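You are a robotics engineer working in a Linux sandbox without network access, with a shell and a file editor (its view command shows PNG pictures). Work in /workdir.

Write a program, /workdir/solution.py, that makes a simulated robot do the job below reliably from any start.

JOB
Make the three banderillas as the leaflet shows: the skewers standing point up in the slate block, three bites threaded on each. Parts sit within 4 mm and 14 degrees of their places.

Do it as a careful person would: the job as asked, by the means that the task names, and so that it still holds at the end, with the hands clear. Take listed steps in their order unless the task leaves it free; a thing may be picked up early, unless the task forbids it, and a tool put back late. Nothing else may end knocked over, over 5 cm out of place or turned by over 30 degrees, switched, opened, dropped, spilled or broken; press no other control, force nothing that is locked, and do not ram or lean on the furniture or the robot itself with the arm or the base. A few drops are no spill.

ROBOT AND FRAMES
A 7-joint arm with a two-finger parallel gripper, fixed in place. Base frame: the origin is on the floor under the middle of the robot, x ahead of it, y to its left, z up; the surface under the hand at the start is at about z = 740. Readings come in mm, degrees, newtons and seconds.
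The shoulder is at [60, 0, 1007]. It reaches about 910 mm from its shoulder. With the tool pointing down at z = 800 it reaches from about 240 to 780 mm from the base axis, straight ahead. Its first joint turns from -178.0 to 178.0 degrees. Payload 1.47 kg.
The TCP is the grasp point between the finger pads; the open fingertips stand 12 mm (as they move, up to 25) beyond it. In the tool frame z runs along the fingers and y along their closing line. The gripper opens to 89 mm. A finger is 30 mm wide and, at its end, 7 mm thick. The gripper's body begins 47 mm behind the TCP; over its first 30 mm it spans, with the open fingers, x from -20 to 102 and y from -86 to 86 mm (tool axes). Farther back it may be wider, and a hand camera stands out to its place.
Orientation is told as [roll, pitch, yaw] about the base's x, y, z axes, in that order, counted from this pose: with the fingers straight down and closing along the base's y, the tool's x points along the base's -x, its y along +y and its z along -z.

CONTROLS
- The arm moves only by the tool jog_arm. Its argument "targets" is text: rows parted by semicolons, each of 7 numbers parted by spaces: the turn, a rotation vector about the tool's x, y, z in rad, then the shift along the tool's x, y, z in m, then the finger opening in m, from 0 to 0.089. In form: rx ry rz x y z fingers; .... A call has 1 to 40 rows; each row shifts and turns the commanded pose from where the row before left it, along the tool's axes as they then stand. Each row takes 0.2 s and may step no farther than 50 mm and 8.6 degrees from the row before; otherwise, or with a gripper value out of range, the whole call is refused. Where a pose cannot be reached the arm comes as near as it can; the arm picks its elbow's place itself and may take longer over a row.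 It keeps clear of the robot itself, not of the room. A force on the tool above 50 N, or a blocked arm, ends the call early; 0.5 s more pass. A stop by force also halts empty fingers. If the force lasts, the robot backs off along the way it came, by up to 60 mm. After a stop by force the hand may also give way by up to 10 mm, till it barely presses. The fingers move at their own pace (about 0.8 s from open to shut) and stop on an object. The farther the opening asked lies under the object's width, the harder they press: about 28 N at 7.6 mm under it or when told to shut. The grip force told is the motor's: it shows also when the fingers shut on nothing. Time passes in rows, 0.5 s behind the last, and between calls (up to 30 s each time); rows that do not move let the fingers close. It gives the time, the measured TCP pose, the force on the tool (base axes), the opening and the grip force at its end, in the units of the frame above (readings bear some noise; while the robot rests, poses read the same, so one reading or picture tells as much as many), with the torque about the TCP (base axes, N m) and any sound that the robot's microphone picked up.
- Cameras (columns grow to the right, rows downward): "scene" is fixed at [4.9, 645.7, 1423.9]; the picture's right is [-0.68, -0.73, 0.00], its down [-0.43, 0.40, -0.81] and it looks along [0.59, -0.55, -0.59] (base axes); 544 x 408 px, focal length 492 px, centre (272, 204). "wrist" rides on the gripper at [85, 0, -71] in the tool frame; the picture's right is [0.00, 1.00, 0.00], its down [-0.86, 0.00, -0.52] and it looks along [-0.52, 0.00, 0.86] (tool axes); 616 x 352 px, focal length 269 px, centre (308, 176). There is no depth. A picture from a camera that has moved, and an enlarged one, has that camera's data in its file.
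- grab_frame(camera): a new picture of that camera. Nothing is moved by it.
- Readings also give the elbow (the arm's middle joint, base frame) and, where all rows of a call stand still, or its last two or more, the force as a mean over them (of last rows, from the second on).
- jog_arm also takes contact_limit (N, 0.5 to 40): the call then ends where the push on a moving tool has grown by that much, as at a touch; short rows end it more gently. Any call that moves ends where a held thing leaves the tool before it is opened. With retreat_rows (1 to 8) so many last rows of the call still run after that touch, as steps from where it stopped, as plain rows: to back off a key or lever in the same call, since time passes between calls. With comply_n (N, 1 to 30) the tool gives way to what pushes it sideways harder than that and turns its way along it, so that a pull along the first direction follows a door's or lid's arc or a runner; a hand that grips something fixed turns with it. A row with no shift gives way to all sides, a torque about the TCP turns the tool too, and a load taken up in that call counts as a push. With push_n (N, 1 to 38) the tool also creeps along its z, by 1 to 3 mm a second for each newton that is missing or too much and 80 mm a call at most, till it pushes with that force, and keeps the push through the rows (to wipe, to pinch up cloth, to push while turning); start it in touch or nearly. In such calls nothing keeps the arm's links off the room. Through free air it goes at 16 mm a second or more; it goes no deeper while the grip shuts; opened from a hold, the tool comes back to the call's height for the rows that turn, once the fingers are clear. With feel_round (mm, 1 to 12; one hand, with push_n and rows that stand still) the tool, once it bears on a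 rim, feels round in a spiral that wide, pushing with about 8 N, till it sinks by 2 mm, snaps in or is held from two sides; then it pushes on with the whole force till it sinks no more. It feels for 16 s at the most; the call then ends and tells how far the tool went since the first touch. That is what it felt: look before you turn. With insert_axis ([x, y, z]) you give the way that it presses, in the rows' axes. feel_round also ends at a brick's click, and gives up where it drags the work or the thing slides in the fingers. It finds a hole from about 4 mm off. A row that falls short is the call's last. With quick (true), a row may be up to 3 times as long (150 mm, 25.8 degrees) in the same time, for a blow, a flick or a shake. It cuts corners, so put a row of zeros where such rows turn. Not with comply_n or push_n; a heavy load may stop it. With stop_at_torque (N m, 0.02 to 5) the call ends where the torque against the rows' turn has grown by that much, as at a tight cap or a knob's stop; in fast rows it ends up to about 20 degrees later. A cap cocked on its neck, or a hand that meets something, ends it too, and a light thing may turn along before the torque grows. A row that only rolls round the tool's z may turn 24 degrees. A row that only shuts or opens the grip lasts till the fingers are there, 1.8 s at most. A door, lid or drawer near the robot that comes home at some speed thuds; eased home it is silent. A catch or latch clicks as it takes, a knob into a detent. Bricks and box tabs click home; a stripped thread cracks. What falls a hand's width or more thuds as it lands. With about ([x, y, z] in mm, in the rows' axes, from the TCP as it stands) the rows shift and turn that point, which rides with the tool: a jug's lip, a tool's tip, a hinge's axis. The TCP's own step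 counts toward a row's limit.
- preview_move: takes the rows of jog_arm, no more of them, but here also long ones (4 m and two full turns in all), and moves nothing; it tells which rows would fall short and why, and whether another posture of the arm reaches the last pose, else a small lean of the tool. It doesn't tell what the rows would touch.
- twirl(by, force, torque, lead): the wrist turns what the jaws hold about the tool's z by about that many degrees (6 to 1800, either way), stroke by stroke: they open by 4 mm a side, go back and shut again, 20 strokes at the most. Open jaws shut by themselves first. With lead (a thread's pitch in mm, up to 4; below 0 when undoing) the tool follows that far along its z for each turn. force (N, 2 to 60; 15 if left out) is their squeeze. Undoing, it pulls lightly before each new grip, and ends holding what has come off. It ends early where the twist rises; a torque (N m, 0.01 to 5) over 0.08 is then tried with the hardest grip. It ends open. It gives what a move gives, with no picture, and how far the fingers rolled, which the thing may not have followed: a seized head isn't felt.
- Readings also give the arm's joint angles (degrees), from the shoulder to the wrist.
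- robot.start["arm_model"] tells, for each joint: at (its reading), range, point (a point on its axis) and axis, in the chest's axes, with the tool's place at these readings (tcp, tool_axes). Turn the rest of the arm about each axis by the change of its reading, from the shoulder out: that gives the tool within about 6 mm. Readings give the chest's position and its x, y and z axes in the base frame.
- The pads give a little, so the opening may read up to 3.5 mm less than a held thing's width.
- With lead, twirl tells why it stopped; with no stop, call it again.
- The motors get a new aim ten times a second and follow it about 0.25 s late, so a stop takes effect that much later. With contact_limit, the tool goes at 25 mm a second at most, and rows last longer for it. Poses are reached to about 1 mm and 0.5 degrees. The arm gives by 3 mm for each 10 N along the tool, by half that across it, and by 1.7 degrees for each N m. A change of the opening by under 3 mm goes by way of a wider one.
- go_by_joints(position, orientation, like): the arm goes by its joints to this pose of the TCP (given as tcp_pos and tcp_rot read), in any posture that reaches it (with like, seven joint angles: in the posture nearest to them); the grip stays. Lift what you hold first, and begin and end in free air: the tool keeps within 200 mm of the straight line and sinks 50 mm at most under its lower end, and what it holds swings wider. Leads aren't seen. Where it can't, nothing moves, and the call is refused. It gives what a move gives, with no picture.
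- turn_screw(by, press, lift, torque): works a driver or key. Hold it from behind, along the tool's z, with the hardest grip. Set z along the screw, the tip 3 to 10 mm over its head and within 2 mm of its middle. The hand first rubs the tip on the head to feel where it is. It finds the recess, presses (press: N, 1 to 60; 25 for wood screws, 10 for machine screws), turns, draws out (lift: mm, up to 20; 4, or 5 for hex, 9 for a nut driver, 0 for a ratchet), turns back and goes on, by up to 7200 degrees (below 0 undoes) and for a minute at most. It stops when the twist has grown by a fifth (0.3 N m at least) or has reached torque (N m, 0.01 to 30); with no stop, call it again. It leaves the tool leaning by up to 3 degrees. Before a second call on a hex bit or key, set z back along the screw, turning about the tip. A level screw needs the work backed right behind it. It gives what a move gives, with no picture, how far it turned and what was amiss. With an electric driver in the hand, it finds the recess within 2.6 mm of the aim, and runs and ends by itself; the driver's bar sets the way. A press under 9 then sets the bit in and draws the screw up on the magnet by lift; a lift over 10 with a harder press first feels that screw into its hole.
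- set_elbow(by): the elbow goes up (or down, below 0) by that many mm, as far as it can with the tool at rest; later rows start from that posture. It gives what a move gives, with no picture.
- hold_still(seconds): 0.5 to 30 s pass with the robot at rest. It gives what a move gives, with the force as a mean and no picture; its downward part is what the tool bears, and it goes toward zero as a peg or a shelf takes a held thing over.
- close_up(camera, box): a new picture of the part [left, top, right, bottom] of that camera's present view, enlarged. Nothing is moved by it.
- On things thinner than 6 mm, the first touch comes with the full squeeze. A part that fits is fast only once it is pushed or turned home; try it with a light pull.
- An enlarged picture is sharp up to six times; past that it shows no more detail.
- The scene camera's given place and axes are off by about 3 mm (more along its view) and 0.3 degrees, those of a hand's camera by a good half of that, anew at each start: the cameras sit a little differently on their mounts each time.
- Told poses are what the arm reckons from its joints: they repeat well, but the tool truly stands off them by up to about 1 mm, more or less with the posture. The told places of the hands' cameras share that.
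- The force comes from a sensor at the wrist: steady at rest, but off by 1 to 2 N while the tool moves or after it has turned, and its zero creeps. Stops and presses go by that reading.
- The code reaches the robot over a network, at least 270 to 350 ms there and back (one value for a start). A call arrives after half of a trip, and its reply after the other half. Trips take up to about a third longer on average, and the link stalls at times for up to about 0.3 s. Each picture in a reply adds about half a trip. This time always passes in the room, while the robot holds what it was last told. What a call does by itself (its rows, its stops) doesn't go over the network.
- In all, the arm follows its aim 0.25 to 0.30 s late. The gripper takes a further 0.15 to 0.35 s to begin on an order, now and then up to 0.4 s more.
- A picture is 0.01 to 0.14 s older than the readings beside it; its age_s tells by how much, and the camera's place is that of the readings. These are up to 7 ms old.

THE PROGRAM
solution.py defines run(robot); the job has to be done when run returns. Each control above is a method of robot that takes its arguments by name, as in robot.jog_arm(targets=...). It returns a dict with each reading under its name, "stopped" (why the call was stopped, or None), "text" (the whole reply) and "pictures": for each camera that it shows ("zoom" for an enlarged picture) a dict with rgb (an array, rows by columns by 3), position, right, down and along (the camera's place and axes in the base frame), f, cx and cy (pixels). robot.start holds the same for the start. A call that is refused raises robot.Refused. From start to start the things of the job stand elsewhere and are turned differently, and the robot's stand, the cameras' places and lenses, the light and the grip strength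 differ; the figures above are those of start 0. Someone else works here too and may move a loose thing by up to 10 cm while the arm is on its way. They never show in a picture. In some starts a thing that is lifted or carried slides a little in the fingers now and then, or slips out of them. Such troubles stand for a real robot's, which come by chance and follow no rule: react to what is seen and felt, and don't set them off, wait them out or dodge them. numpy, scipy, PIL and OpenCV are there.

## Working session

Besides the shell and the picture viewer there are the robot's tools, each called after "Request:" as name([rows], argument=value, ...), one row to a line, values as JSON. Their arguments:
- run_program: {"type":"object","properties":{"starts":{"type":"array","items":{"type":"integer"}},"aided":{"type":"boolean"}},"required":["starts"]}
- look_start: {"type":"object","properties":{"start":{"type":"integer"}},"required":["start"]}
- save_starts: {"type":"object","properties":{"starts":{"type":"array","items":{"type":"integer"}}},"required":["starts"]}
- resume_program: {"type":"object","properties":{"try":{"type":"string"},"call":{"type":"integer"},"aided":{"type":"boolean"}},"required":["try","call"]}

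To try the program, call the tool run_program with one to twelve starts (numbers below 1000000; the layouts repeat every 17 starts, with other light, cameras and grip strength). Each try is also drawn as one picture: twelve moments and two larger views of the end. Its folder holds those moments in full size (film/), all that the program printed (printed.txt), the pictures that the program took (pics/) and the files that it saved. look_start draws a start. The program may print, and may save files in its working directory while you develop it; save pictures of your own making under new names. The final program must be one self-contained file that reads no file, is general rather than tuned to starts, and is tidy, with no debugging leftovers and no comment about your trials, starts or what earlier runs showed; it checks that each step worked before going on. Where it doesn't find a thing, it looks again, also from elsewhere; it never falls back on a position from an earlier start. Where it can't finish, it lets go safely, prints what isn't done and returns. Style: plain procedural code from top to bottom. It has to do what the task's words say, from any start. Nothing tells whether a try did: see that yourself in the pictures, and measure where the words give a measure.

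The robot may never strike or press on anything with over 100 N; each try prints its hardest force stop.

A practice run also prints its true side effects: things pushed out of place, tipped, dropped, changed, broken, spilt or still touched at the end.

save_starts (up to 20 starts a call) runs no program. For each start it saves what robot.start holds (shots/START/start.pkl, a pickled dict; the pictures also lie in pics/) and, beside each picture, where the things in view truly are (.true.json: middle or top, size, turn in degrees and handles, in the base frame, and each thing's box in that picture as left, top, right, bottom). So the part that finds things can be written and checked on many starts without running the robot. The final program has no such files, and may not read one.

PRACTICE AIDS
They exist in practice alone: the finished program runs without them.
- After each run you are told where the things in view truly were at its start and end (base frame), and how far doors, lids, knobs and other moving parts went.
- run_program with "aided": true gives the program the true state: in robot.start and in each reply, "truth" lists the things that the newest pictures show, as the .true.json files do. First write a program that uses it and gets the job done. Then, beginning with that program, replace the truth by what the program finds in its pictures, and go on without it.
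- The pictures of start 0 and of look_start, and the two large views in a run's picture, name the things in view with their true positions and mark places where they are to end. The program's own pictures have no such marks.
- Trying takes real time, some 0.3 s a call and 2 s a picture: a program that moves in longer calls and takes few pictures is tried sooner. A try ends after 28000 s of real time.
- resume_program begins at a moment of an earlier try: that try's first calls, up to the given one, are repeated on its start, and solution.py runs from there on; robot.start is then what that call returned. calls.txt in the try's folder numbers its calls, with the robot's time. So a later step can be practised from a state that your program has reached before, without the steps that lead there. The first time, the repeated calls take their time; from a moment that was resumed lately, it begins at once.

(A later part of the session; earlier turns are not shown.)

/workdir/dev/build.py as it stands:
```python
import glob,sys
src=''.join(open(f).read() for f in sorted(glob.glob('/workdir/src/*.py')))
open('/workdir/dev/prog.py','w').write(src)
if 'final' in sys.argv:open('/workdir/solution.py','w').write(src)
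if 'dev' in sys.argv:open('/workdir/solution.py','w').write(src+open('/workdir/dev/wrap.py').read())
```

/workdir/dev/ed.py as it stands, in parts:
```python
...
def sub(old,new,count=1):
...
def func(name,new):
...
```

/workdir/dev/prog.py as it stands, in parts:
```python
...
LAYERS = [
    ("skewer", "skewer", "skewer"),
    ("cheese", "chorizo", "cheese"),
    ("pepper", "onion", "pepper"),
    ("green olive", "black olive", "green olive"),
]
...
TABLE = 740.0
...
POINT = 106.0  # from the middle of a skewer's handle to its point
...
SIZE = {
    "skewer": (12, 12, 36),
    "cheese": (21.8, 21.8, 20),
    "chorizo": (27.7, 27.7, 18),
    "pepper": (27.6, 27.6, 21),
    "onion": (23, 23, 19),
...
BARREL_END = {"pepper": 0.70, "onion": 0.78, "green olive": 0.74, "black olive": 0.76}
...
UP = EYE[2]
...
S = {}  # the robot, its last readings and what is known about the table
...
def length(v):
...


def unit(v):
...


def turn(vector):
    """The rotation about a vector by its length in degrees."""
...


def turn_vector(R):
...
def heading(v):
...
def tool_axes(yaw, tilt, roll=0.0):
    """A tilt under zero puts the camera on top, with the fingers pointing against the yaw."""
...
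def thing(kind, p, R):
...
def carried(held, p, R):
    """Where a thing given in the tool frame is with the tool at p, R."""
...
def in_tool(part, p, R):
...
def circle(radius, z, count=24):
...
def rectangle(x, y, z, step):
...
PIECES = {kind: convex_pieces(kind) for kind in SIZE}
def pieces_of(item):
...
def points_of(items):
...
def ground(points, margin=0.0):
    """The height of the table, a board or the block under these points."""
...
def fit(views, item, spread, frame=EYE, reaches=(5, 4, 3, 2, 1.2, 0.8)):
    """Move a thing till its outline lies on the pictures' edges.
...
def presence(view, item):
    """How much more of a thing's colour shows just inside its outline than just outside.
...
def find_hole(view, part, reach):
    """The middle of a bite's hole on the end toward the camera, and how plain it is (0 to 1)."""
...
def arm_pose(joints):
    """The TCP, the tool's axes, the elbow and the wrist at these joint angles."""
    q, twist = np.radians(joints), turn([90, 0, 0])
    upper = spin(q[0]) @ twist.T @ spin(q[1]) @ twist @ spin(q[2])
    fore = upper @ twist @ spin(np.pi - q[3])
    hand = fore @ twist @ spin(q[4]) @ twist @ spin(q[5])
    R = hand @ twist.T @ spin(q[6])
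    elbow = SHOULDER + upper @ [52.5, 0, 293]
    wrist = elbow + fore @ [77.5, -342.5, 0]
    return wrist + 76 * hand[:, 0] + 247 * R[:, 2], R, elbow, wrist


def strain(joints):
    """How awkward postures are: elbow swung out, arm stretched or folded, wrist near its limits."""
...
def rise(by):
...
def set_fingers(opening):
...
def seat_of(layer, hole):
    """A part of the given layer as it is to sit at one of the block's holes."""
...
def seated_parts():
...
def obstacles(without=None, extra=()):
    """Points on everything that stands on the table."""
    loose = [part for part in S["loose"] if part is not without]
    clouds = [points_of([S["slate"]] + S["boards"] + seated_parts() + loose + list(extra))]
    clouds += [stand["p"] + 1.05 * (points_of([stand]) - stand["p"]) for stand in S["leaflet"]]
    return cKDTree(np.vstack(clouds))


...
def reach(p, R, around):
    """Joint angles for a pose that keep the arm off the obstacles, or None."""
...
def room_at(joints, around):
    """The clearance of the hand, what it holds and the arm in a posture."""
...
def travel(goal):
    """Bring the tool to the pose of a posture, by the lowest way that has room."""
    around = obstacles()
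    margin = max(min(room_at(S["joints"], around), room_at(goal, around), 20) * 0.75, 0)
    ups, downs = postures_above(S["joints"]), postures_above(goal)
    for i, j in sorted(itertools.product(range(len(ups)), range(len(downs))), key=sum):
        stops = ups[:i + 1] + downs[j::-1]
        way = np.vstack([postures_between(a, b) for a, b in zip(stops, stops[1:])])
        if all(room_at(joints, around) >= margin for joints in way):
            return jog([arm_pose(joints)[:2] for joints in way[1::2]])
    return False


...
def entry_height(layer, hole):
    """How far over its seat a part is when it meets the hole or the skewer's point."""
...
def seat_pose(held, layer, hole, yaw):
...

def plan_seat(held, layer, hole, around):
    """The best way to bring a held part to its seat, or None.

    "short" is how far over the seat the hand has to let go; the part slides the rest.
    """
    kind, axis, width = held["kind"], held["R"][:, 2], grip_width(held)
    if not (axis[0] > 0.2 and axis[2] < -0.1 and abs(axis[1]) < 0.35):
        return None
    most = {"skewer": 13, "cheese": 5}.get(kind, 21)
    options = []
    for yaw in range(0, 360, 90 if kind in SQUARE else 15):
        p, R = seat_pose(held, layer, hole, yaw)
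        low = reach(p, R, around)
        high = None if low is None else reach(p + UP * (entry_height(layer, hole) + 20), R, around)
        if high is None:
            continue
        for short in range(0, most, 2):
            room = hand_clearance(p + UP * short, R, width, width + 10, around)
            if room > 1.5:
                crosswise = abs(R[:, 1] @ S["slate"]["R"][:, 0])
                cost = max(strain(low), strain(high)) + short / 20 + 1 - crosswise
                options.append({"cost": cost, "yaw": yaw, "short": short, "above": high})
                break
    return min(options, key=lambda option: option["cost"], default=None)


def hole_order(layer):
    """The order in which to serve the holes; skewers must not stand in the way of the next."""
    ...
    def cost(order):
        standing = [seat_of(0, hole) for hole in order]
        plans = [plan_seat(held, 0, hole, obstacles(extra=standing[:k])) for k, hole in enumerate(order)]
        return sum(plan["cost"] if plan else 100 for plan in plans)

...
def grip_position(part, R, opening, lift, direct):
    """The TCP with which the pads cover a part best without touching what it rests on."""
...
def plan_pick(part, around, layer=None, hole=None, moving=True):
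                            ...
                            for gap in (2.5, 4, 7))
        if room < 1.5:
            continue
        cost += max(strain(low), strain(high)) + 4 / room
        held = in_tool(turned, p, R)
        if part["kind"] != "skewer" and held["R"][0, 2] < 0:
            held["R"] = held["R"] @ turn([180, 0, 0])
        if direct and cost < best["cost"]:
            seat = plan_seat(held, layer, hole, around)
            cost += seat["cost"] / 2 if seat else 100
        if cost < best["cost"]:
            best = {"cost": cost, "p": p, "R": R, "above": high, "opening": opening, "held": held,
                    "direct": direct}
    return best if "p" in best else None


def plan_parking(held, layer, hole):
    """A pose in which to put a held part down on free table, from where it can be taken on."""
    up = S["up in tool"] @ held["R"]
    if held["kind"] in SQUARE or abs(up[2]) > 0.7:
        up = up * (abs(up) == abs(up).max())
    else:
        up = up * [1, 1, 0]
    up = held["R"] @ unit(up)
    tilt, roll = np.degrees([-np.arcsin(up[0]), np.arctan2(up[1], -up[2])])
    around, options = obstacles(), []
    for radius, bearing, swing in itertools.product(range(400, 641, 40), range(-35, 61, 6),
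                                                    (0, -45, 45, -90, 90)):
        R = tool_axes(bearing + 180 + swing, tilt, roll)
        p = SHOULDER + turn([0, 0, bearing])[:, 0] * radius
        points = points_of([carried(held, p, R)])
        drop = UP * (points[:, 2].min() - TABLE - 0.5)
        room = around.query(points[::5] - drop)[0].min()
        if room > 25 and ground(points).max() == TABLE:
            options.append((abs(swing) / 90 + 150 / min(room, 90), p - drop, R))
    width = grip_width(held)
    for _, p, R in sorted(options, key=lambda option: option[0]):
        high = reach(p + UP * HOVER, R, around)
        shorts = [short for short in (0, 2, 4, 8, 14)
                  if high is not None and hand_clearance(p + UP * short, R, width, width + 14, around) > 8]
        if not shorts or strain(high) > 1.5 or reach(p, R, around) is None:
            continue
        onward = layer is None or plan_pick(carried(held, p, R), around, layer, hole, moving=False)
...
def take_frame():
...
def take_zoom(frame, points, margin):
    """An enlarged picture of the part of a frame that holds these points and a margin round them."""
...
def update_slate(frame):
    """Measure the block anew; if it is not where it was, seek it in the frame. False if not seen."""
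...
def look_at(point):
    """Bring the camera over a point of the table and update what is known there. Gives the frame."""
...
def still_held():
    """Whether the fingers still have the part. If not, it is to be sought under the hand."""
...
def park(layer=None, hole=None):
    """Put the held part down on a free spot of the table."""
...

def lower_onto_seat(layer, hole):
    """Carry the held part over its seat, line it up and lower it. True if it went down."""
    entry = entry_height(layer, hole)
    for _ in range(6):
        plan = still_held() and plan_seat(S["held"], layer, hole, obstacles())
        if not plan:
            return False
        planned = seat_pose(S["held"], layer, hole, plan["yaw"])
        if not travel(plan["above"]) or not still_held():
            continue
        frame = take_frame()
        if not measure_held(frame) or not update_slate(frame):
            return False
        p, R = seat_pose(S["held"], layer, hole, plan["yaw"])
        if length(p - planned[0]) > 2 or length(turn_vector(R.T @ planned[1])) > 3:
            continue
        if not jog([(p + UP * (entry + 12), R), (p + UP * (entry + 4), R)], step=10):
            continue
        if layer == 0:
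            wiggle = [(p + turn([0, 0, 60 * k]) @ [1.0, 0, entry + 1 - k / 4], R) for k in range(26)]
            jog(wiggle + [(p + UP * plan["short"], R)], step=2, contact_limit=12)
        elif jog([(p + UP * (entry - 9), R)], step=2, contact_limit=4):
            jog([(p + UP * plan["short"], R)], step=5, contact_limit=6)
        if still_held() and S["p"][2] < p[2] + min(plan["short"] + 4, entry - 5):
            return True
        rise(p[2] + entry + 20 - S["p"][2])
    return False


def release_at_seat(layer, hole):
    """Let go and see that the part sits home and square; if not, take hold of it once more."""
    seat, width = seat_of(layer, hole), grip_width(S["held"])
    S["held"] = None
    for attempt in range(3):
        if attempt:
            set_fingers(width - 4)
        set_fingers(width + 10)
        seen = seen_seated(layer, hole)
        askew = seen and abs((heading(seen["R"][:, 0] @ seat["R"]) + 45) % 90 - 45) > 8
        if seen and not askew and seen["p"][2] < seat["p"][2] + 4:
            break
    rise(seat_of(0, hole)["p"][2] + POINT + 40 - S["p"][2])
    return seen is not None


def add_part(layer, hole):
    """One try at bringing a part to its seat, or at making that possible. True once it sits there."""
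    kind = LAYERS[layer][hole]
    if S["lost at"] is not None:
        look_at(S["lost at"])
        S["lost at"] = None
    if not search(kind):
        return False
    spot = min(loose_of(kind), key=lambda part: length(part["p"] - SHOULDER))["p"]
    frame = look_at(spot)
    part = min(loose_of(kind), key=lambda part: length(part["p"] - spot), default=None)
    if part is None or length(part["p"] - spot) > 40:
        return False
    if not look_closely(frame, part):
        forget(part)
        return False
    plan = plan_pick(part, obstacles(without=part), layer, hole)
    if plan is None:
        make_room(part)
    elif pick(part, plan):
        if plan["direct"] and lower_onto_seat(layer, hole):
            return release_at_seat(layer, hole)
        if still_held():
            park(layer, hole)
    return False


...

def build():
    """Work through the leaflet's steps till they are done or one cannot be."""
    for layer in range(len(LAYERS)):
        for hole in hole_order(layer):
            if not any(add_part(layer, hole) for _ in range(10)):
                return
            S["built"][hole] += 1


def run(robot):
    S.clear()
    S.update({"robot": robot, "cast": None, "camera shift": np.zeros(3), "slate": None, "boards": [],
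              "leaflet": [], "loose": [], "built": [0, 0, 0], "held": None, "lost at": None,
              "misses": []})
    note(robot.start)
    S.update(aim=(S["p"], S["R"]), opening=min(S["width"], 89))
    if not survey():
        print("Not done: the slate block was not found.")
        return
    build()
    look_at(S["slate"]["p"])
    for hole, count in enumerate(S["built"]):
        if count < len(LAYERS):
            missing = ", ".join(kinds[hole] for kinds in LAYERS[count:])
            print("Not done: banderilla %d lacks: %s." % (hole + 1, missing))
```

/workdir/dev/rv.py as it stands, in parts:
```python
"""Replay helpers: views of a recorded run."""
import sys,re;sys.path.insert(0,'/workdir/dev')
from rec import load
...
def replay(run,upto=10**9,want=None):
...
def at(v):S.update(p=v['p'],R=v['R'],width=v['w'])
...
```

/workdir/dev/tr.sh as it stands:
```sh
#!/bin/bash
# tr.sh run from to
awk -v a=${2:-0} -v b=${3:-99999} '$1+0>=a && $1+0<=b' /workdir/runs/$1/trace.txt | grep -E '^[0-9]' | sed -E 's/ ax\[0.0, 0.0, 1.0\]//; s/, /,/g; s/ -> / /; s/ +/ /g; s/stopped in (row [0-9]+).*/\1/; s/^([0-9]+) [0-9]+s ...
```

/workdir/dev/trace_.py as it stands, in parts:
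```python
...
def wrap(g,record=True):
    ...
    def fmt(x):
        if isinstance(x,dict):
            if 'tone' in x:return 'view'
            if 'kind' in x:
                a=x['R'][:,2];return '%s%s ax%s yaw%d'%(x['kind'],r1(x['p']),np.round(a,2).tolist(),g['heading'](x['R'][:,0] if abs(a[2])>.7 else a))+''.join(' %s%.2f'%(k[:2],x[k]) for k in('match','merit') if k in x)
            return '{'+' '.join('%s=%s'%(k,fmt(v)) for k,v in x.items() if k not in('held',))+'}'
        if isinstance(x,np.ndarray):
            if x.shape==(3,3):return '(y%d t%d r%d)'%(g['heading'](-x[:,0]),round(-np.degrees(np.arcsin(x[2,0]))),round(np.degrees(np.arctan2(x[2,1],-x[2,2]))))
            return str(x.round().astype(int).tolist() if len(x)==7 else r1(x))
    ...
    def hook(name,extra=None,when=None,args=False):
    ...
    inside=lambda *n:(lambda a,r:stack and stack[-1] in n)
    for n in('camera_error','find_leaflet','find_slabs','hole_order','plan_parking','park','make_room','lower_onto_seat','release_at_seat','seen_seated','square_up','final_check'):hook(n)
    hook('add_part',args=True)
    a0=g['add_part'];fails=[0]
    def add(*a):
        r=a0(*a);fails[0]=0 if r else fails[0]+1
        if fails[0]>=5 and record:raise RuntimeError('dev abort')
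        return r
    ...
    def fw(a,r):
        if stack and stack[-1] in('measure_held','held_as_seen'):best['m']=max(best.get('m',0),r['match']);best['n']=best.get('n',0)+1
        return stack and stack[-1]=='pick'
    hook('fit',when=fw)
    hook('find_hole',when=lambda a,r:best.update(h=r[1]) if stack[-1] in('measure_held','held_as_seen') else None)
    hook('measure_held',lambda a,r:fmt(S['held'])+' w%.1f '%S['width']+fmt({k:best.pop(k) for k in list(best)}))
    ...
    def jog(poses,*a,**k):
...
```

View /workdir/pics/a.png

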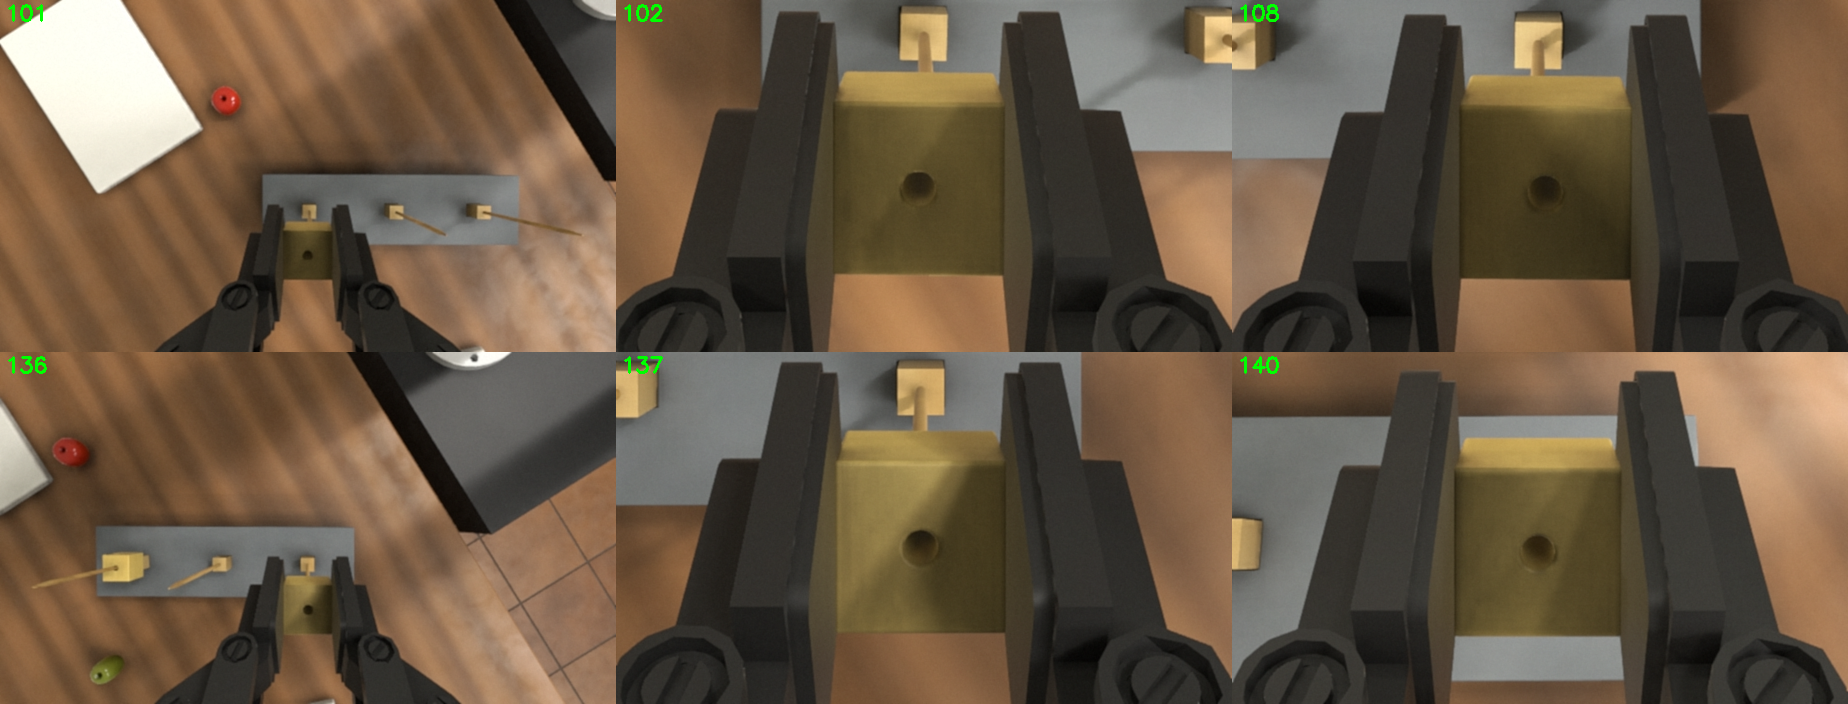

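```bash
cd /workdir; cat > dev/jj.py <<'E'
import sys;sys.path.insert(0,'/workdir/dev')
from rv import *
V=replay(sys.argv[1],int(sys.argv[3]),lambda i,t:False);t=0
for i,v in V.items():
    r=v['r']
    if 'tcp_pos' in r:
        if i>=int(sys.argv[2]):print(i,v['tag'].split('/')[-1][:6],len(v['k'].get('targets','').split(';')),'%.1fs'%(r['time_s']-t),r['tcp_pos'],np.int32(np.round(r['tcp_rot'])).tolist(),np.int32(np.round(r['joint angles'])).tolist(),int(r['elbow'][2]),' '.join(l for l in r['text'].split('\n') if not re.match('time_s|tcp_|ft_f|torque|width|finger_f|joint|elbow|chest|truth',l))[:150])
        t=r['time_s']
E
python dev/jj.py 021_start0 128 190; dev/tr.sh 021_start2 28 300 | grep -v "plan_seat\|update_slate\| fit \|lower True" | cut -c1-130 | head -90
```

```text
128 travel 5 3.0s [676.3, 457.6, 810.1] [0, 30, -154] [50, 54, -17, 76, 14, 23, 6] 1137 
131 pick 2 2.3s [676.0, 457.8, 802.7] [0, 30, -154] [50, 55, -17, 76, 14, 22, 6] 1133 
132 pick 10 2.8s [676.2, 458.0, 770.5] [0, 30, -154] [49, 59, -16, 74, 14, 19, 6] 1115 
133 pick 2 1.9s [676.2, 458.0, 770.4] [0, 30, -154] [49, 59, -16, 74, 14, 19, 6] 1115 mean force: [0.01, 0.05, 0.11]
134 pick 4 1.7s [676.2, 458.1, 810.6] [0, 30, -154] [50, 54, -16, 76, 13, 23, 6] 1136 
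135 travel 24 5.7s [344.6, 133.3, 925.0] [0, 30, 57] [91, -8, -55, 128, -17, 85, 166] 1300 
138 travel 5 3.0s [348.6, 138.4, 912.9] [0, 48, 57] [88, 21, -55, 116, -4, 96, 152] 1269 
141 lower_ 3 2.4s [350.7, 139.5, 904.8] [-1, 47, 57] [88, 21, -55, 117, -4, 93, 152] 1271 
142 travel 7 2.2s [346.7, 136.0, 906.6] [0, 47, 58] [87, 19, -54, 118, -5, 94, 153] 1274 
143 travel 6 2.2s [348.2, 137.2, 911.0] [0, 47, 57] [88, 19, -55, 117, -5, 94, 153] 1275 
146 lower_ 3 2.4s [350.9, 138.8, 904.5] [0, 48, 57] [87, 22, -54, 116, -4, 94, 152] 1268 
147 travel 7 2.4s [347.4, 136.6, 906.2] [0, 48, 58] [88, 20, -55, 117, -5, 94, 152] 1271 
148 travel 7 2.3s [347.9, 136.7, 910.2] [0, 48, 58] [87, 20, -54, 117, -5, 95, 152] 1273 
151 lower_ 3 2.5s [351.0, 138.7, 904.6] [0, 46, 57] [87, 20, -54, 117, -5, 93, 153] 1271 
154 travel 34 8.9s [331.8, 391.1, 788.4] [0, 47, -125] [42, 28, 15, 155, 6, -50, -9] 1243 
155 park 14 2.1s [332.0, 391.5, 771.7] [0, 47, -125] [42, 32, 15, 154, 6, -52, -10] 1229 stopped in row 7: the force on the tool changed by as much as was asked; the commanded pose now lies on the row's line, as far along as the tool got
156 park 2 1.7s [332.0, 391.5, 771.7] [0, 47, -125] [42, 32, 15, 154, 6, -52, -10] 1229 mean force: [-0.1, -0.15, 0.11]
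157 park 4 1.6s [332.0, 391.3, 812.4] [0, 47, -125] [41, 21, 16, 157, 6, -45, -8] 1262 
158 travel 7 2.3s [295.3, 338.9, 939.7] [0, 26, -125] [60, -24, -6, 156, -6, 23, 4] 1295 
162 travel 14 5.4s [336.2, 401.2, 809.9] [0, 30, 145] [59, 22, 8, 118, -41, 55, 130] 1258 
165 pick 2 2.1s [337.1, 402.5, 802.4] [0, 30, 145] [59, 23, 8, 118, -41, 54, 130] 1256 
166 pick 10 2.9s [336.8, 402.6, 769.9] [0, 30, 145] [59, 27, 7, 118, -44, 51, 134] 1244 
167 pick 2 1.8s [336.8, 402.6, 770.1] [0, 30, 145] [59, 27, 7, 117, -44, 51, 134] 1244 mean force: [0.05, 0.1, 0.5]
168 pick 4 1.6s [336.1, 402.4, 809.9] [0, 30, 145] [59, 22, 8, 118, -41, 55, 130] 1258 
169 travel 14 3.7s [346.8, 133.8, 926.4] [0, 30, 57] [41, -4, -7, 128, -12, 84, 161] 1303 
172 travel 3 2.5s [349.8, 137.5, 913.7] [0, 43, 57] [42, 8, -6, 119, -14, 94, 163] 1289 
175 lower_ 3 2.4s [351.9, 139.9, 904.2] [0, 45, 58] [42, 12, -5, 117, -14, 94, 163] 1283 
176 travel 2 1.3s [346.2, 135.4, 903.5] [0, 46, 58] [42, 11, -6, 118, -14, 94, 163] 1285 
177 travel 2 1.3s [349.3, 138.0, 912.0] [0, 46, 57] [42, 11, -5, 117, -14, 96, 163] 1285 
180 lower_ 3 2.4s [351.6, 139.3, 904.1] [0, 45, 57] [42, 11, -5, 118, -14, 94, 163] 1284 
181 travel 2 1.3s [345.5, 135.7, 904.2] [0, 45, 58] [42, 10, -5, 119, -14, 94, 163] 1286 
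182 travel 2 1.3s [350.1, 138.1, 912.8] [0, 45, 57] [42, 10, -5, 118, -14, 95, 163] 1286 
185 lower_ 3 2.4s [349.4, 138.0, 896.5] [0, 45, 58] [42, 12, -5, 118, -14, 93, 163] 1282 
186 lower_ 8 1.6s [349.8, 138.1, 894.2] [0, 46, 57] [42, 12, -5, 118, -14, 93, 164] 1282 stopped in row 4: the force on the tool changed by as much as was asked; the commanded pose now lies on the row's line, as far along as the tool got
187 lower_ 3 1.4s [349.5, 137.6, 912.7] [0, 46, 57] [42, 11, -5, 117, -14, 96, 163] 1285 
190 travel 33 8.9s [333.5, 393.4, 796.5] [0, 45, -125] [80, 25, -28, 155, -13, -44, 17] 1252 
29 hole_order [0,1,2] 
32 look_closely True skewer[710.4,-57.3,746.0] ax[-0.01,-1.0,0.0] yaw-90 ma0.90 me0.93
32 plan_pick {cost=1.22 p=[710.1,-76.1,770.0] R=(y89 t25 r0) above=[-14,52,0,67,26,69,65] opening=26.00 direct=True} 
39 pick True w12.0
40 travel True q[50,64,-27,61,-11,114,142] plan[36,60,-2,61,-27,117,153]
42 measure_held True skewer[-7.7,0.5,30.5] ax[0.9,-0.0,-0.44] yaw0 w12.0 {m=0.72 n=1}
44 lower_onto_seat True 
47 seen_seated skewer[491.9,139.5,769.7] yaw151 ma0.64 
48 release_at_seat True 
48 add_part[0,0] True 
52 look_closely True skewer[741.7,-29.8,746.0] ax[0.09,-1.0,0.0] yaw-85 ma0.89 me0.92
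52 plan_pick {cost=1.69 p=[743.3,-48.6,769.0] R=(y94 t15 r0) above=[-9,58,0,55,15,71,71] opening=26.00 direct=True} 
59 pick True w12.0
62 measure_held True skewer[-14.1,0.4,28.3] ax[0.96,0.0,-0.28] yaw0 w12.0 {m=0.79 n=1}
63 travel True q[58,63,-28,67,-9,120,147] plan[41,60,0,65,-24,124,160]
65 measure_held True skewer[-15.0,0.6,29.1] ax[0.96,0.0,-0.27] yaw0 w12.0 {m=0.79 n=1}
67 lower_onto_seat True 
70 seen_seated skewer[421.2,176.4,768.8] yaw151 ma0.62 
71 release_at_seat True 
71 add_part[0,1] True 
74 look_closely True skewer[685.9,449.3,746.0] ax[0.03,-1.0,0.0] yaw-88 ma0.87 me0.91
74 plan_pick {cost=2.03 p=[686.5,430.5,770.0] R=(y91 t25 r0) above=[29,66,-1,46,27,59,105] opening=26.00 direct=True} 
81 pick True w12.0
84 measure_held True skewer[-7.4,0.3,29.6] ax[0.9,-0.0,-0.43] yaw0 w12.0 {m=0.77 n=1}
86 lower_onto_seat True 
89 seen_seated skewer[350.7,214.7,770.9] yaw151 ma0.65 
90 release_at_seat True 
90 add_part[0,2] True 
90 hole_order [0,2,1] 
93 look_closely True cheese[637.8,128.5,750.0] yaw1 ma0.92 me1.43
93 plan_pick {cost=0.81 p=[637.9,126.6,770.1] R=(y-88 t-30 r0) above=[3,35,1,99,38,53,-114] opening=35.80 direct=True} 
96 pick False w36.0
96 add_part[1,0] False 
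99 loose +che(680,170) -che(640,130) zooms 1
99 add_part[1,0] False 
102 look_closely True cheese[679.5,173.3,750.0] yaw14 ma0.92 me1.43
102 plan_pick {cost=1.92 p=[679.4,175.2,770.1] R=(y92 t-30 r0) above=[25,55,1,62,-29,77,123] opening=40.05 direct=True} 
103 travel True q[44,60,-35,62,2,74,109] plan[25,55,1,62,-29,77,123]
109 pick True w22.1
112 measure_held True cheese[-11.0,-0.0,13.9] ax[0.9,-0.0,-0.45] yaw0 w22.1 {m=0.73 n=1 h=0.55}
115 measure_held True cheese[-9.3,-0.0,15.0] ax[0.56,0.0,-0.83] yaw-89 w22.1 {m=0.75 n=1 h=0.65}
119 measure_held True cheese[-9.8,-0.2,13.0] ax[0.89,0.0,-0.46] yaw0 w22.1 {m=0.74 n=1 h=0.56}
123 measure_held True cheese[-8.3,-0.2,13.8] ax[0.58,0.0,-0.82] yaw-89 w22.1 {m=0.74 n=1 h=0.81}
127 measure_held True cheese[-8.9,-0.2,12.4] ax[0.88,0.0,-0.48] yaw0 w22.1 {m=0.72 n=1 h=0.64}
131 measure_held True cheese[-8.0,-0.2,12.7] ax[0.59,0.0,-0.81] yaw-89 w22.1 {m=0.74 n=1 h=0.75}
131 lower_onto_seat False 
133 measure_held True cheese[-8.0,-0.2,12.7] ax[0.59,0.0,-0.81] yaw-89 w22.1 {m=0.74 n=1 h=0.72}
133 plan_parking {p=[374.9,362.3,773.4] R=(y-131 t-36 r0) above=[49,14,0,153,0,-23,0]} 
134 travel True q[78,17,-36,151,-28,-25,27] plan[49,14,0,153,0,-23,0]
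137 park None 
137 add_part[1,0] False 
138 travel True q[70,-26,-23,155,-23,25,17] plan[49,-25,0,156,0,23,0]
140 look_closely True cheese[375.0,363.0,750.0] yaw48 ma0.85 me1.40
140 plan_pick {cost=0.92 p=[376.5,361.7,770.1] R=(y-41 t-30 r0) above=[36,20,1,120,38,52,-128] opening=35.80 direct=True} 
147 pick True w22.1
148 travel True q[57,-15,-46,143,25,30,-71] plan[10,-10,0,141,42,36,-83]
150 measure_held True cheese[0.5,0.0,10.1] ax[0.6,-0.0,-0.8] yaw90 w22.1 {m=0.86 n=27 h=0.48}
151 travel True q[66,-18,-56,147,35,24,-83] plan[6,-9,3,144,58,35,-99]
153 measure_held True cheese[1.0,-0.0,8.7] ax[0.67,-0.0,-0.74] yaw90 w22.1 {m=0.93 n=1 h=0.47}
154 travel True q[73,-23,-63,149,41,20,-91] plan[3,-9,4,145,68,37,-109]
156 measure_held True cheese[1.0,-0.0,8.2] ax[0.67,-0.0,-0.75] yaw90 w22.1 {m=0.96 n=1 h=0.51}
158 STOP [490.4,134.3,891.1] F[-0.3,-0.5,-0.1] row 5
158 lower False err[0.9,0.3,8.7] F[-0.3,-0.5,-0.1]
160 travel True q[72,-22,-63,148,41,21,-92] plan[7,-9,0,145,66,37,-108]
162 measure_held True cheese[0.9,-0.0,8.6] ax[0.66,-0.0,-0.75] yaw90 w22.1 {m=0.96 n=1 h=0.56}
165 STOP [489.7,135.5,815.3] F[-0.1,0.3,1.2] row 16
165 lower False err[0.2,1.5,11.5] F[-0.1,0.3,1.2]
167 travel True q[71,-22,-61,148,40,22,-90] plan[2,-9,5,145,66,37,-107]
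169 measure_held True cheese[1.0,-0.0,8.6] ax[0.67,-0.0,-0.75] yaw90 w22.1 {m=0.94 n=1 h=0.61}
172 STOP [489.4,134.8,815.0] F[-0.2,0.1,1.3] row 16
172 lower False err[-0.3,1.0,11.3] F[-0.2,0.1,1.3]
174 travel True q[72,-22,-62,148,42,22,-92] plan[6,-9,1,145,66,37,-108]
176 measure_held True cheese[0.8,-0.0,8.4] ax[0.67,-0.0,-0.75] yaw90 w22.1 {m=0.94 n=1 h=0.59}
179 STOP [489.8,134.9,815.0] F[-0.5,0.0,1.8] row 16
179 lower False err[-0.1,1.1,11.3] F[-0.5,0.0,1.8]
180 lower_onto_seat False 
182 measure_held True cheese[0.9,-0.0,8.7] ax[0.67,-0.0,-0.74] yaw90 w22.1 {m=1.00 n=1 h=0.58}
182 plan_parking {p=[374.9,362.3,770.3] R=(y-131 t-42 r0) above=[49,20,0,155,0,-37,0]} 
183 travel True q[77,24,-32,154,-16,-39,20] plan[49,20,0,155,0,-37,0]
184 STOP [375.7,362.7,771.2] F[0.0,0.2,0.4] row 8
184 lower False err[0.8,0.4,0.9] F[0.0,0.2,0.4]
186 park None 
186 add_part[1,0] False 
187 travel True q[74,-25,-27,154,-25,25,18] plan[49,-23,0,155,0,23,0]
188 take_posture True [49,-23,0,155,0,23,0]
190 loose +ske(490,130L) - zooms 1
191 look_closely True cheese[379.5,367.7,750.0] yaw49 ma0.85 me1.30
191 plan_pick {cost=0.93 p=[378.3,366.2,770.1] R=(y-130 t-30 r0) above=[49,11,0,149,-2,-11,1] opening=35.80 direct=True} 
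198 pick True w22.1
201 measure_held True cheese[-8.2,-0.0,17.1] ax[0.87,-0.0,-0.5] yaw0 w22.1 {m=0.75 n=1 h=0.54}
```

```bash
cd /workdir; cat > /tmp/e.py <<'E'
import sys;sys.path.insert(0,'dev')
from ed import *
func('measure_held','''
def held_skewer(views, part):
    """The pose of the held skewer, which may have slid or swung between the pads."""
    pieces = PIECES["skewer"] + [rectangle(*np.array(SIZE["skewer"]) / 2, 5)]
    fits = []
    for along, across, pitch in itertools.product((0, -5, 5, -10), (0, -4, 4), (0, -12, 12, -24, 24)):
        R = turn(S["R"][:, 1] * pitch) @ part["R"]
        grip = part["p"] + part["R"][:, 2] * 12 + np.cross(R[:, 2], S["R"][:, 1]) * across
        guess = dict(thing("skewer", grip + R[:, 2] * (along - 12), R), pieces=pieces)
        fits.append(fit(views, guess, (2, 1, 2, 0.7, 8, 0.7), S["R"], (3, 3, 2, 1.2, 0.8)))
        if fits[0]["match"] > 0.68:
            break
    return max(fits, key=lambda seen: seen["match"] - length(seen["p"] - part["p"]) / 200)


def held_bite(view, part):
    """The pose of the held bite: the mouth of its hole is found first, then the outline round it."""
    kind = part["kind"]
    half = SIZE[kind][2] / 2
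    swung = [dict(part, R=turn(S["R"][:, 1] * pitch) @ part["R"]) for pitch in (0, -30, 30)]
    mouth, plain = max((find_hole(view, guess, 7) for guess in swung), key=lambda found: found[1])
    ray = unit(mouth - view["at"])
    across = unit(np.cross(S["R"][:, 1], ray))
    frame = np.column_stack([across, np.cross(ray, across), ray])
    fits = []
    for pitch, deeper in itertools.product(range(-40, 41, 5), (0, 4, 8)):
        R = turn(S["R"][:, 1] * pitch) @ part["R"]
        depth = (part["p"] + R[:, 2] * half - view["at"]) @ ray + deeper
        guess = dict(thing(kind, view["at"] + ray * depth, R), pieces=[PIECES[kind][0] - UP * half])
        seen = fit([view], guess, (0, 0, 1.5, 3 if kind in BARREL_END else 0.5, 3, 0.5), frame,
                   (1.5, 1.0, 0.7))
        seen["p"] = seen["p"] - seen["R"][:, 2] * half
        seen["merit"] = seen["match"] - abs(pitch) / 250 - length(seen["p"] - part["p"]) / 80
        fits.append(seen)
    return max(fits, key=lambda seen: seen["merit"]) if plain > 0.3 else dict(part, match=0.0)


def measure_held(frame):
    """Find how the held part sits in the fingers now. False if it is not seen well."""
    part = carried(S["held"], S["p"], S["R"])
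    zoom = take_zoom(frame, pieces_of(part)[0], 10)
    seen = held_skewer([zoom, frame], part) if part["kind"] == "skewer" else held_bite(zoom, part)
    if seen["match"] > 0.3:
        S["held"] = in_tool(seen, S["p"], S["R"])
    return seen["match"] > 0.3
''')
func('lower_onto_seat','''
def lower_onto_seat(layer, hole):
    """Carry the held part over its seat, line it up and lower it. True if it went down."""
    entry, nudges = entry_height(layer, hole), [np.zeros(3)] * 2 + list(circle(1.4, 0, 4))
    for _ in range(10):
        plan = nudges and still_held() and plan_seat(S["held"], S["R"], layer, hole, obstacles())
        if not plan:
            return False
        planned = seat_pose(S["held"], layer, hole, plan["yaw"])
        if not travel(plan["above"]) or not still_held():
            continue
        frame = take_frame()
        if not measure_held(frame) or not update_slate(frame):
            return False
        p, R = seat_pose(S["held"], layer, hole, plan["yaw"])
        if length(p - planned[0]) > 4 or length(turn_vector(R.T @ planned[1])) > 4:
            continue
        p = p + nudges.pop(0)
        if jog([(p + UP * (entry + 14), R), (p + UP * (entry + 4), R)], step=4, contact_limit=4):
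            if layer == 0:
                wiggle = [(p + turn([0, 0, 60 * k]) @ [1.0, 0, entry + 1 - k / 4], R) for k in range(26)]
                jog(wiggle + [(p + UP * plan["short"], R)], step=2, contact_limit=12)
            elif jog([(p + UP * (entry - 10), R)], step=2, contact_limit=4):
                jog([(p + UP * plan["short"], R)], step=5, contact_limit=6)
        if still_held() and S["p"][2] < p[2] + entry - (6 if layer == 0 else 12):
            return True
        rise(p[2] + entry + 20 - S["p"][2])
    return False
''')
sub('def plan_seat(held, layer, hole, around):','def plan_seat(held, start_axes, layer, hole, around):')
sub('''cost = max(strain(low), strain(high)) + short / 20 + 1 - crosswise
''','''swing = length(turn_vector(R.T @ start_axes))
                cost = max(strain(low), strain(high)) + short / 20 + 1 - crosswise + swing / 400
''')
sub('plan_seat(held, 0, hole, obstacles(extra','plan_seat(held, R, 0, hole, obstacles(extra')
sub('seat = plan_seat(held, layer, hole, around)','seat = plan_seat(held, R, layer, hole, around)')
sub('''    around = obstacles()
    margin =''','''    p, R = arm_pose(goal)[:2]
    if length(p - S["p"]) < 15 and length(turn_vector(R.T @ S["R"])) < 15:
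        return jog([(p, R)])
    around = obstacles()
    margin =''')
s=open('dev/trace_.py').read()
s=s.replace("stack[-1] in('measure_held','held_as_seen')","stack[-1] in('held_skewer','held_bite')").replace("best.update(h=r[1])","best.update(h=max(r[1],best.get('h',0)))")
s=s.replace("    hook('fit',when=fw)","    hook('fit',when=fw);hook('held_skewer',when=lambda a,r:best.update(c=r['match']));hook('held_bite',when=lambda a,r:best.update(c=r['match']))")
open('dev/trace_.py','w').write(s)
E
python /tmp/e.py; python dev/build.py; cat > /tmp/a.py <<'E'
import sys,time;sys.path.insert(0,'dev')
from rv import *
rng=np.random.default_rng(0)
for run in('021_start0','021_start2'):
  V=replay(run,300,lambda i,t:t.endswith(('measure_held')))
  for i,v in V.items():
    if v['tag'] and v['tag'].endswith('measure_held') and i>95:
        at(v);t=min([t for t in v['truth'] if 'cheese' in t['name']],key=lambda t:length(t['centre']-v['p']));print(i,((t['centre']-v['p'])@v['R']).round(1),end=' ')
        for d,pt in(([0,0,0],0),([3,0,-5],0),([-3,0,0],14),([0,0,-3],-20)):
          t0=time.time();s=held_bite(v,carried(thing('cheese',np.array([-8.4,0,18.4])+d,turn([0,150+pt,0])),v['p'],v['R']));h=in_tool(s,v['p'],v['R'])
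          print('|',h['p'].round(1),round(turn_vector(h['R']@turn([0,-150,0]))[1]),round(s['match'],2),end='')
        print(' %.1fs'%(time.time()-t0))
E
python /tmp/a.py | awk 'NR%2'
```

```text
102 [-7.3 -0.1 18.7] | [-8.5 -1.2 19.1] 0 0.72| [-10.1  -0.8  20.4] 2 0.69| [-9.  -1.2 19.7] -1 0.62| [-6.7 -1.2 17.3] -2 0.68 0.2s
137 [-8.   0.2 19.6] | [-11.2  -0.6  20.5] 1 0.68| [-10.1  -0.4  19.6] 0 0.61| [-10.3  -0.6  19.8] 0 0.66| [-10.1  -0.6  19.5] 0 0.65 0.2s
145 [-8.1 -0.4 19.1] | [-9.5 -0.6 18.5] -1 0.66| [-10.4  -0.4  19.3] 0 0.63| [-10.4  -0.4  19.4] -1 0.61| [-9.8 -0.6 18.8] -1 0.64 0.2s
153 [-8.1 -0.2 18.5] | [-9.7 -0.2 18.4] -1 0.63| [-10.3  -0.2  19.1] -1 0.65| [-10.7   0.   19.5] -1 0.65| [-10.3  -0.2  19. ] -1 0.66 0.2s
174 [-7.3 -0.2 18.8] | [-8.6 -0.4 18.6] -1 0.63| [-9.6 -0.4 19.7] 0 0.61| [-9.9 -0.4 20. ] 0 0.62| [-9.4 -0.4 19.4] 0 0.63 0.2s
184 [-7.4 -0.4 19.1] | [-10.6   0.   20.8] 1 0.63| [-9.5  0.  19.8] 0 0.64| [-9.4 -0.  19.7] 0 0.67| [-9.5  0.  19.7] 0 0.64 0.1s
206 [-7.9  0.  18.6] | [-8.8 -0.4 18.5] -1 0.64| [-7.7 -0.6 17.5] -2 0.64| [-9.7 -0.4 19.5] -1 0.62| [-9.4 -0.4 19.1] -1 0.65 0.1s
212 [-6.9  0.  18.5] | [-11.2  -0.6  20.5] 4 0.7| [-10.   -0.4  19.3] 2 0.63| [-10.5  -0.6  19.9] 3 0.65| [-9.6 -0.4 18.9] 2 0.63 0.1s
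112 [-11.1   0.6  15.9] | [-11.   -0.4  15.6] -3 0.6| [-13.2  -0.3  17.4] 1 0.65| [-12.6  -0.6  17.1] -1 0.66| [-12.2  -0.6  16.6] -1 0.68 0.2s
119 [-11.8   0.7  16.1] | [-10.6  -0.2  15.5] -3 0.6| [-12.7  -0.3  17.2] 0 0.62| [-12.2   0.   16.8] -1 0.61| [-12.2  -0.   16.7] -1 0.59 0.2s
127 [-11.6   1.5  16. ] | [-13.5  -0.2  18.1] 0 0.68| [-13.   -0.3  17.6] 0 0.66| [-13.1  -0.2  17.8] 1 0.65| [-12.4  -0.3  17. ] -1 0.64 0.2s
133 [-11.3  -0.1  15.7] | [-14.    0.4  17.7] 1 0.67| [-13.5   0.5  17.2] 1 0.68| [-15.    0.4  18.5] 2 0.7| [-15.1   0.5  18.6] 2 0.7 0.2s
153 [-9.2  0.5 17.8] | [-9.6  0.2 18. ] -1 0.61| [-10.7  -0.1  19. ] 0 0.62| [-10.   -0.2  18.6] -3 0.48| [-10.5  -0.   18.9] 0 0.62 0.2s
162 [-9.5  0.2 17.5] | [-12.5  -1.1  20.1] 2 0.81| [-11.7  -1.1  19.3] 2 0.78| [-12.1  -1.   19.9] 2 0.76| [-11.5  -1.1  19.2] 1 0.77 0.2s
176 [-9.7 -0.2 17.8] | [-9.8 -0.6 17.8] -1 0.67| [-11.6  -0.3  19.3] 1 0.66| [-10.4  -0.4  18.4] -1 0.61| [-10.6  -0.7  18.4] 0 0.69 0.2s
201 [-9.2  0.2 18.7] | [-11.   -1.3  21.4] 1 0.81| [-9.6 -1.3 20.2] 0 0.83| [-9.9 -0.2 20.5] 0 0.63| [-9.  -1.3 19.5] -2 0.77 0.2s
208 [-8.5  0.2 19.9] | [-8.3 -1.  19.8] -1 0.69| [-9.7 -1.1 21.1] 0 0.71| [-9.6 -1.  21.1] 0 0.7| [-8.9 -1.1 20.4] -1 0.71 0.2s
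218 [-9.4  0.6 19.7] | [-10.9  -1.   20.7] 0 0.74| [-10.3  -0.9  20.1] 0 0.73| [-9.6 -1.  19.6] -2 0.71| [-10.2  -1.1  19.9] 0 0.73 0.2s
232 [-9.8  0.1 19.5] | [-10.1   0.8  21.3] 0 0.72| [-10.    0.7  21.1] 0 0.7| [-9.7  0.8 21. ] -1 0.7| [-9.4  0.8 20.6] -1 0.68 0.2s
```

```bash
cd /workdir; cat > /tmp/e.py <<'E'
import sys;sys.path.insert(0,'dev')
from ed import *
func('seen_seated','''
def seen_seated(frame, layer, hole):
    """The part at a seat, with how high and how askew it sits, or None if none shows there."""
    seat = seat_of(layer, hole)
    kind = seat["kind"]
    views = [take_zoom(frame, pieces_of(seat)[0], 14)]
    if kind == "skewer":
        handle, shaft = PIECES[kind]
        seat["pieces"] = [handle[handle[:, 2] > 0], shaft]
        views.append(frame)
    yaws = (0, 20, -20, 45) if kind == "cheese" else (0,)
    fits = [fit(views, dict(seat, p=seat["p"] + UP * lift, R=turn([0, 0, yaw]) @ seat["R"]),
                (0.5, 0.5, 2, 0, 0, 12 * (kind == "cheese")), reaches=(3, 2, 1.2, 0.8))
            for yaw in yaws for lift in (0, 7)]
    seen = max(fits, key=lambda part: part["match"] - length(part["p"] - seat["p"]) / 100)
    seen["high"] = seen["p"][2] - seat["p"][2]
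    seen["askew"] = abs((heading(seen["R"][:, 0] @ seat["R"]) + 45) % 90 - 45)
    seen["merit"] = presence(views[0], seen) or 0
    return seen if seen["match"] > 0.35 else None


def inspect_block():
    """Look at the block from the side and count what sits at each hole. False if it is not seen."""
    around, postures = obstacles(), []
    for side, swing, (back, tilt) in itertools.product((90, 270), range(-40, 41, 20),
                                                       ((150, -62), (110, -55))):
        yaw = heading(S["slate"]["R"][:, 0]) + side + swing
        joints = reach(S["slate"]["p"] + turn([0, 0, yaw]) @ [back, 0, 170], tool_axes(yaw, tilt), around)
        if joints is not None and room_at(joints, around) > 20:
            postures.append((strain(joints) + abs(swing) / 40 - back / 100, joints))
    if not postures or not travel(min(postures, key=lambda option: option[0])[1]):
        return False
    frame = take_frame()
    if not update_slate(frame):
        return False
    for hole, count in enumerate(S["built"]):
        layers = range(min(count, len(LAYERS) - 1), -1, -1)
        S["built"][hole] = next((layer + 1 for layer in layers if seen_seated(frame, layer, hole)), 0)
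    return True
''')
func('release_at_seat','''
def release_at_seat(layer, hole):
    """Let go and see that the part sits home and square; if not, take hold of it once more."""
    width = SIZE[LAYERS[layer][hole]][0]
    S["held"] = None
    for attempt in range(3):
        if attempt:
            set_fingers(width - 4)
        set_fingers(width + 10)
        seen = seen_seated(take_frame(), layer, hole)
        home = seen is not None and seen["askew"] < 8 and seen["high"] < 3.5
        if home or seen is None:
            break
    rise(seat_of(0, hole)["p"][2] + POINT + 45 - S["p"][2])
    return home


def square_up(layer, hole):
    """Turn a threaded cube square to the block by closing the fingers on it."""
    cube, R = seat_of(layer, hole), tool_axes(heading(S["slate"]["R"][:, 0]), -30)
    held = in_tool(cube, grip_position(cube, R, 36, 0, True), R)
    plan = plan_seat(held, S["R"], layer, hole, obstacles(without=cube))
    S["opening"] = 36
    if plan and travel(plan["above"]):
        p, R = seat_pose(held, layer, hole, plan["yaw"])
        jog([(p + UP * plan["short"], R)], step=5, contact_limit=4)
        release_at_seat(layer, hole)
''')
sub('''    loose = [part for part in S["loose"] if part is not without]
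    clouds = [points_of([S["slate"]] + S["boards"] + seated_parts() + loose + list(extra))]
''','''    parts = [part for part in S["loose"] + seated_parts()
             if without is None or length(part["p"] - without["p"]) > 1]
    clouds = [points_of([S["slate"]] + S["boards"] + parts + list(extra))]
''')
sub('''        if plan["direct"] and lower_onto_seat(layer, hole):
            return release_at_seat(layer, hole)
        if still_held():
            park(layer, hole)
    return False
''','''        if plan["direct"] and lower_onto_seat(layer, hole) and release_at_seat(layer, hole):
            S["built"][hole] += 1
            return True
        if still_held():
            park(layer, hole)
        if plan["direct"] and inspect_block() and S["built"][hole] > layer and kind == "cheese":
            square_up(layer, hole)
    return S["built"][hole] > layer
''')
func('build','''
def build():
    """Work through the leaflet's steps till they are seen to be done or one cannot be."""
    steps = [(layer, hole) for layer in range(len(LAYERS)) for hole in hole_order(layer)]
    tries = dict.fromkeys(steps, 0)

    def next_step():
        return next(((layer, hole) for layer, hole in steps if S["built"][hole] <= layer), None)

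    while next_step() and tries[next_step()] < 14:
        tries[next_step()] += 1
        add_part(*next_step())
        if not next_step():
            inspect_block()
''')
sub('''    look_at(S["slate"]["p"])
''','''    rise(max(TABLE + 220 - S["p"][2], 0))
''')
sub('''        if room > 25 and ground(points).max() == TABLE:
''','''        on_table = cv2.pointPolygonTest(used, tuple(p[:2]), True) > -20
        if room > 25 and on_table and ground(points).max() == TABLE:
''')
sub('''    around, options = obstacles(), []
''','''    around, options = obstacles(), []
    used = cv2.convexHull(np.float32(around.data[:, :2]))
''')
sub('range(400, 641, 40), range(-35, 61, 6)','range(400, 681, 40), range(-35, 61, 5)')
s=open('dev/trace_.py').read()
s=s.replace("for k in('match','merit')","for k in('match','merit','high','askew')").replace("'final_check'):hook(n)","):hook(n)\n    hook('inspect_block',lambda a,r:S['built'])")
s=s.replace("        if fails[0]>=5","        if r and record and os.path.exists('/workdir/dev/INSPECT') and a[1]!=1:b=list(S['built']);g['inspect_block']();S['built']=b\n        if fails[0]>=6")
open('dev/trace_.py','w').write(s)
E
python /tmp/e.py; touch dev/INSPECT; python dev/build.py dev; cat dev/fake.py | head -70
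```

```text
import sys;sys.path.insert(0,'dev')
from plan1 import *
import trace_
G=vars(prog);st={}
def jog(poses,step=40,**k):
    S['p'],S['R']=S['aim']=poses[-1];S['width']=S['opening'] if S['opening']>=st.get('w',0) else st['w']
    q=solve_arm(*poses[-1])
    if q is None:G['_log']('UNREACHABLE')
    else:S['joints']=q
    return True
pick0=prog.pick
def pick(part,plan):st['w']=grip_width(plan['held']);return pick0(part,plan)
def upd(f):
    for p in S['loose']:
        ly=not is_upright(p);p['R']=turn([0,0,heading(p['R'][:,2*ly])])@turn([0,90*ly,0])
def survey():
    layout(st['s']);jog([arm_pose(survey_posture(15,400,320,-45))[:2]])
    for k in set(PARTS):
        for i in range(PARTS.count(k)-len(loose_of(k))):S['loose'].append(thing(k,[330+45*PARTS.index(k)//2,-420-60*i,740+SIZE[k][0 if k=='skewer' else 2]/2],turn([0,0,-90])@turn([0,90*(k=='skewer'),0])))
    return True
G.update(jog=lambda p,step=0,**k:jog(p),pick=pick,survey=survey,take_frame=lambda:None,take_zoom=lambda *a:None,update_loose=upd,look_closely=lambda *a:True,measure_held=lambda *a:True,update_slate=lambda *a:True,seen_seated=lambda l,h:seat_of(l,h),fit=lambda v,p,*a:dict(p,match=1),take_posture=lambda q:True)
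j=G['jog'];run=trace_.wrap(G,False);G['jog']=j
class Rb:
    n=0;start=dict(tcp_pos=[400,0,1000],tcp_rot=[0,0,0],width=88,time_s=0);start['joint angles']=[0]*7
for s in map(int,sys.argv[1:]):
    st['s']=s;t0=time.time();L=[];
    Rb.n=s;run(Rb());print(s,S['built'],round(time.time()-t0),flush=True)
```

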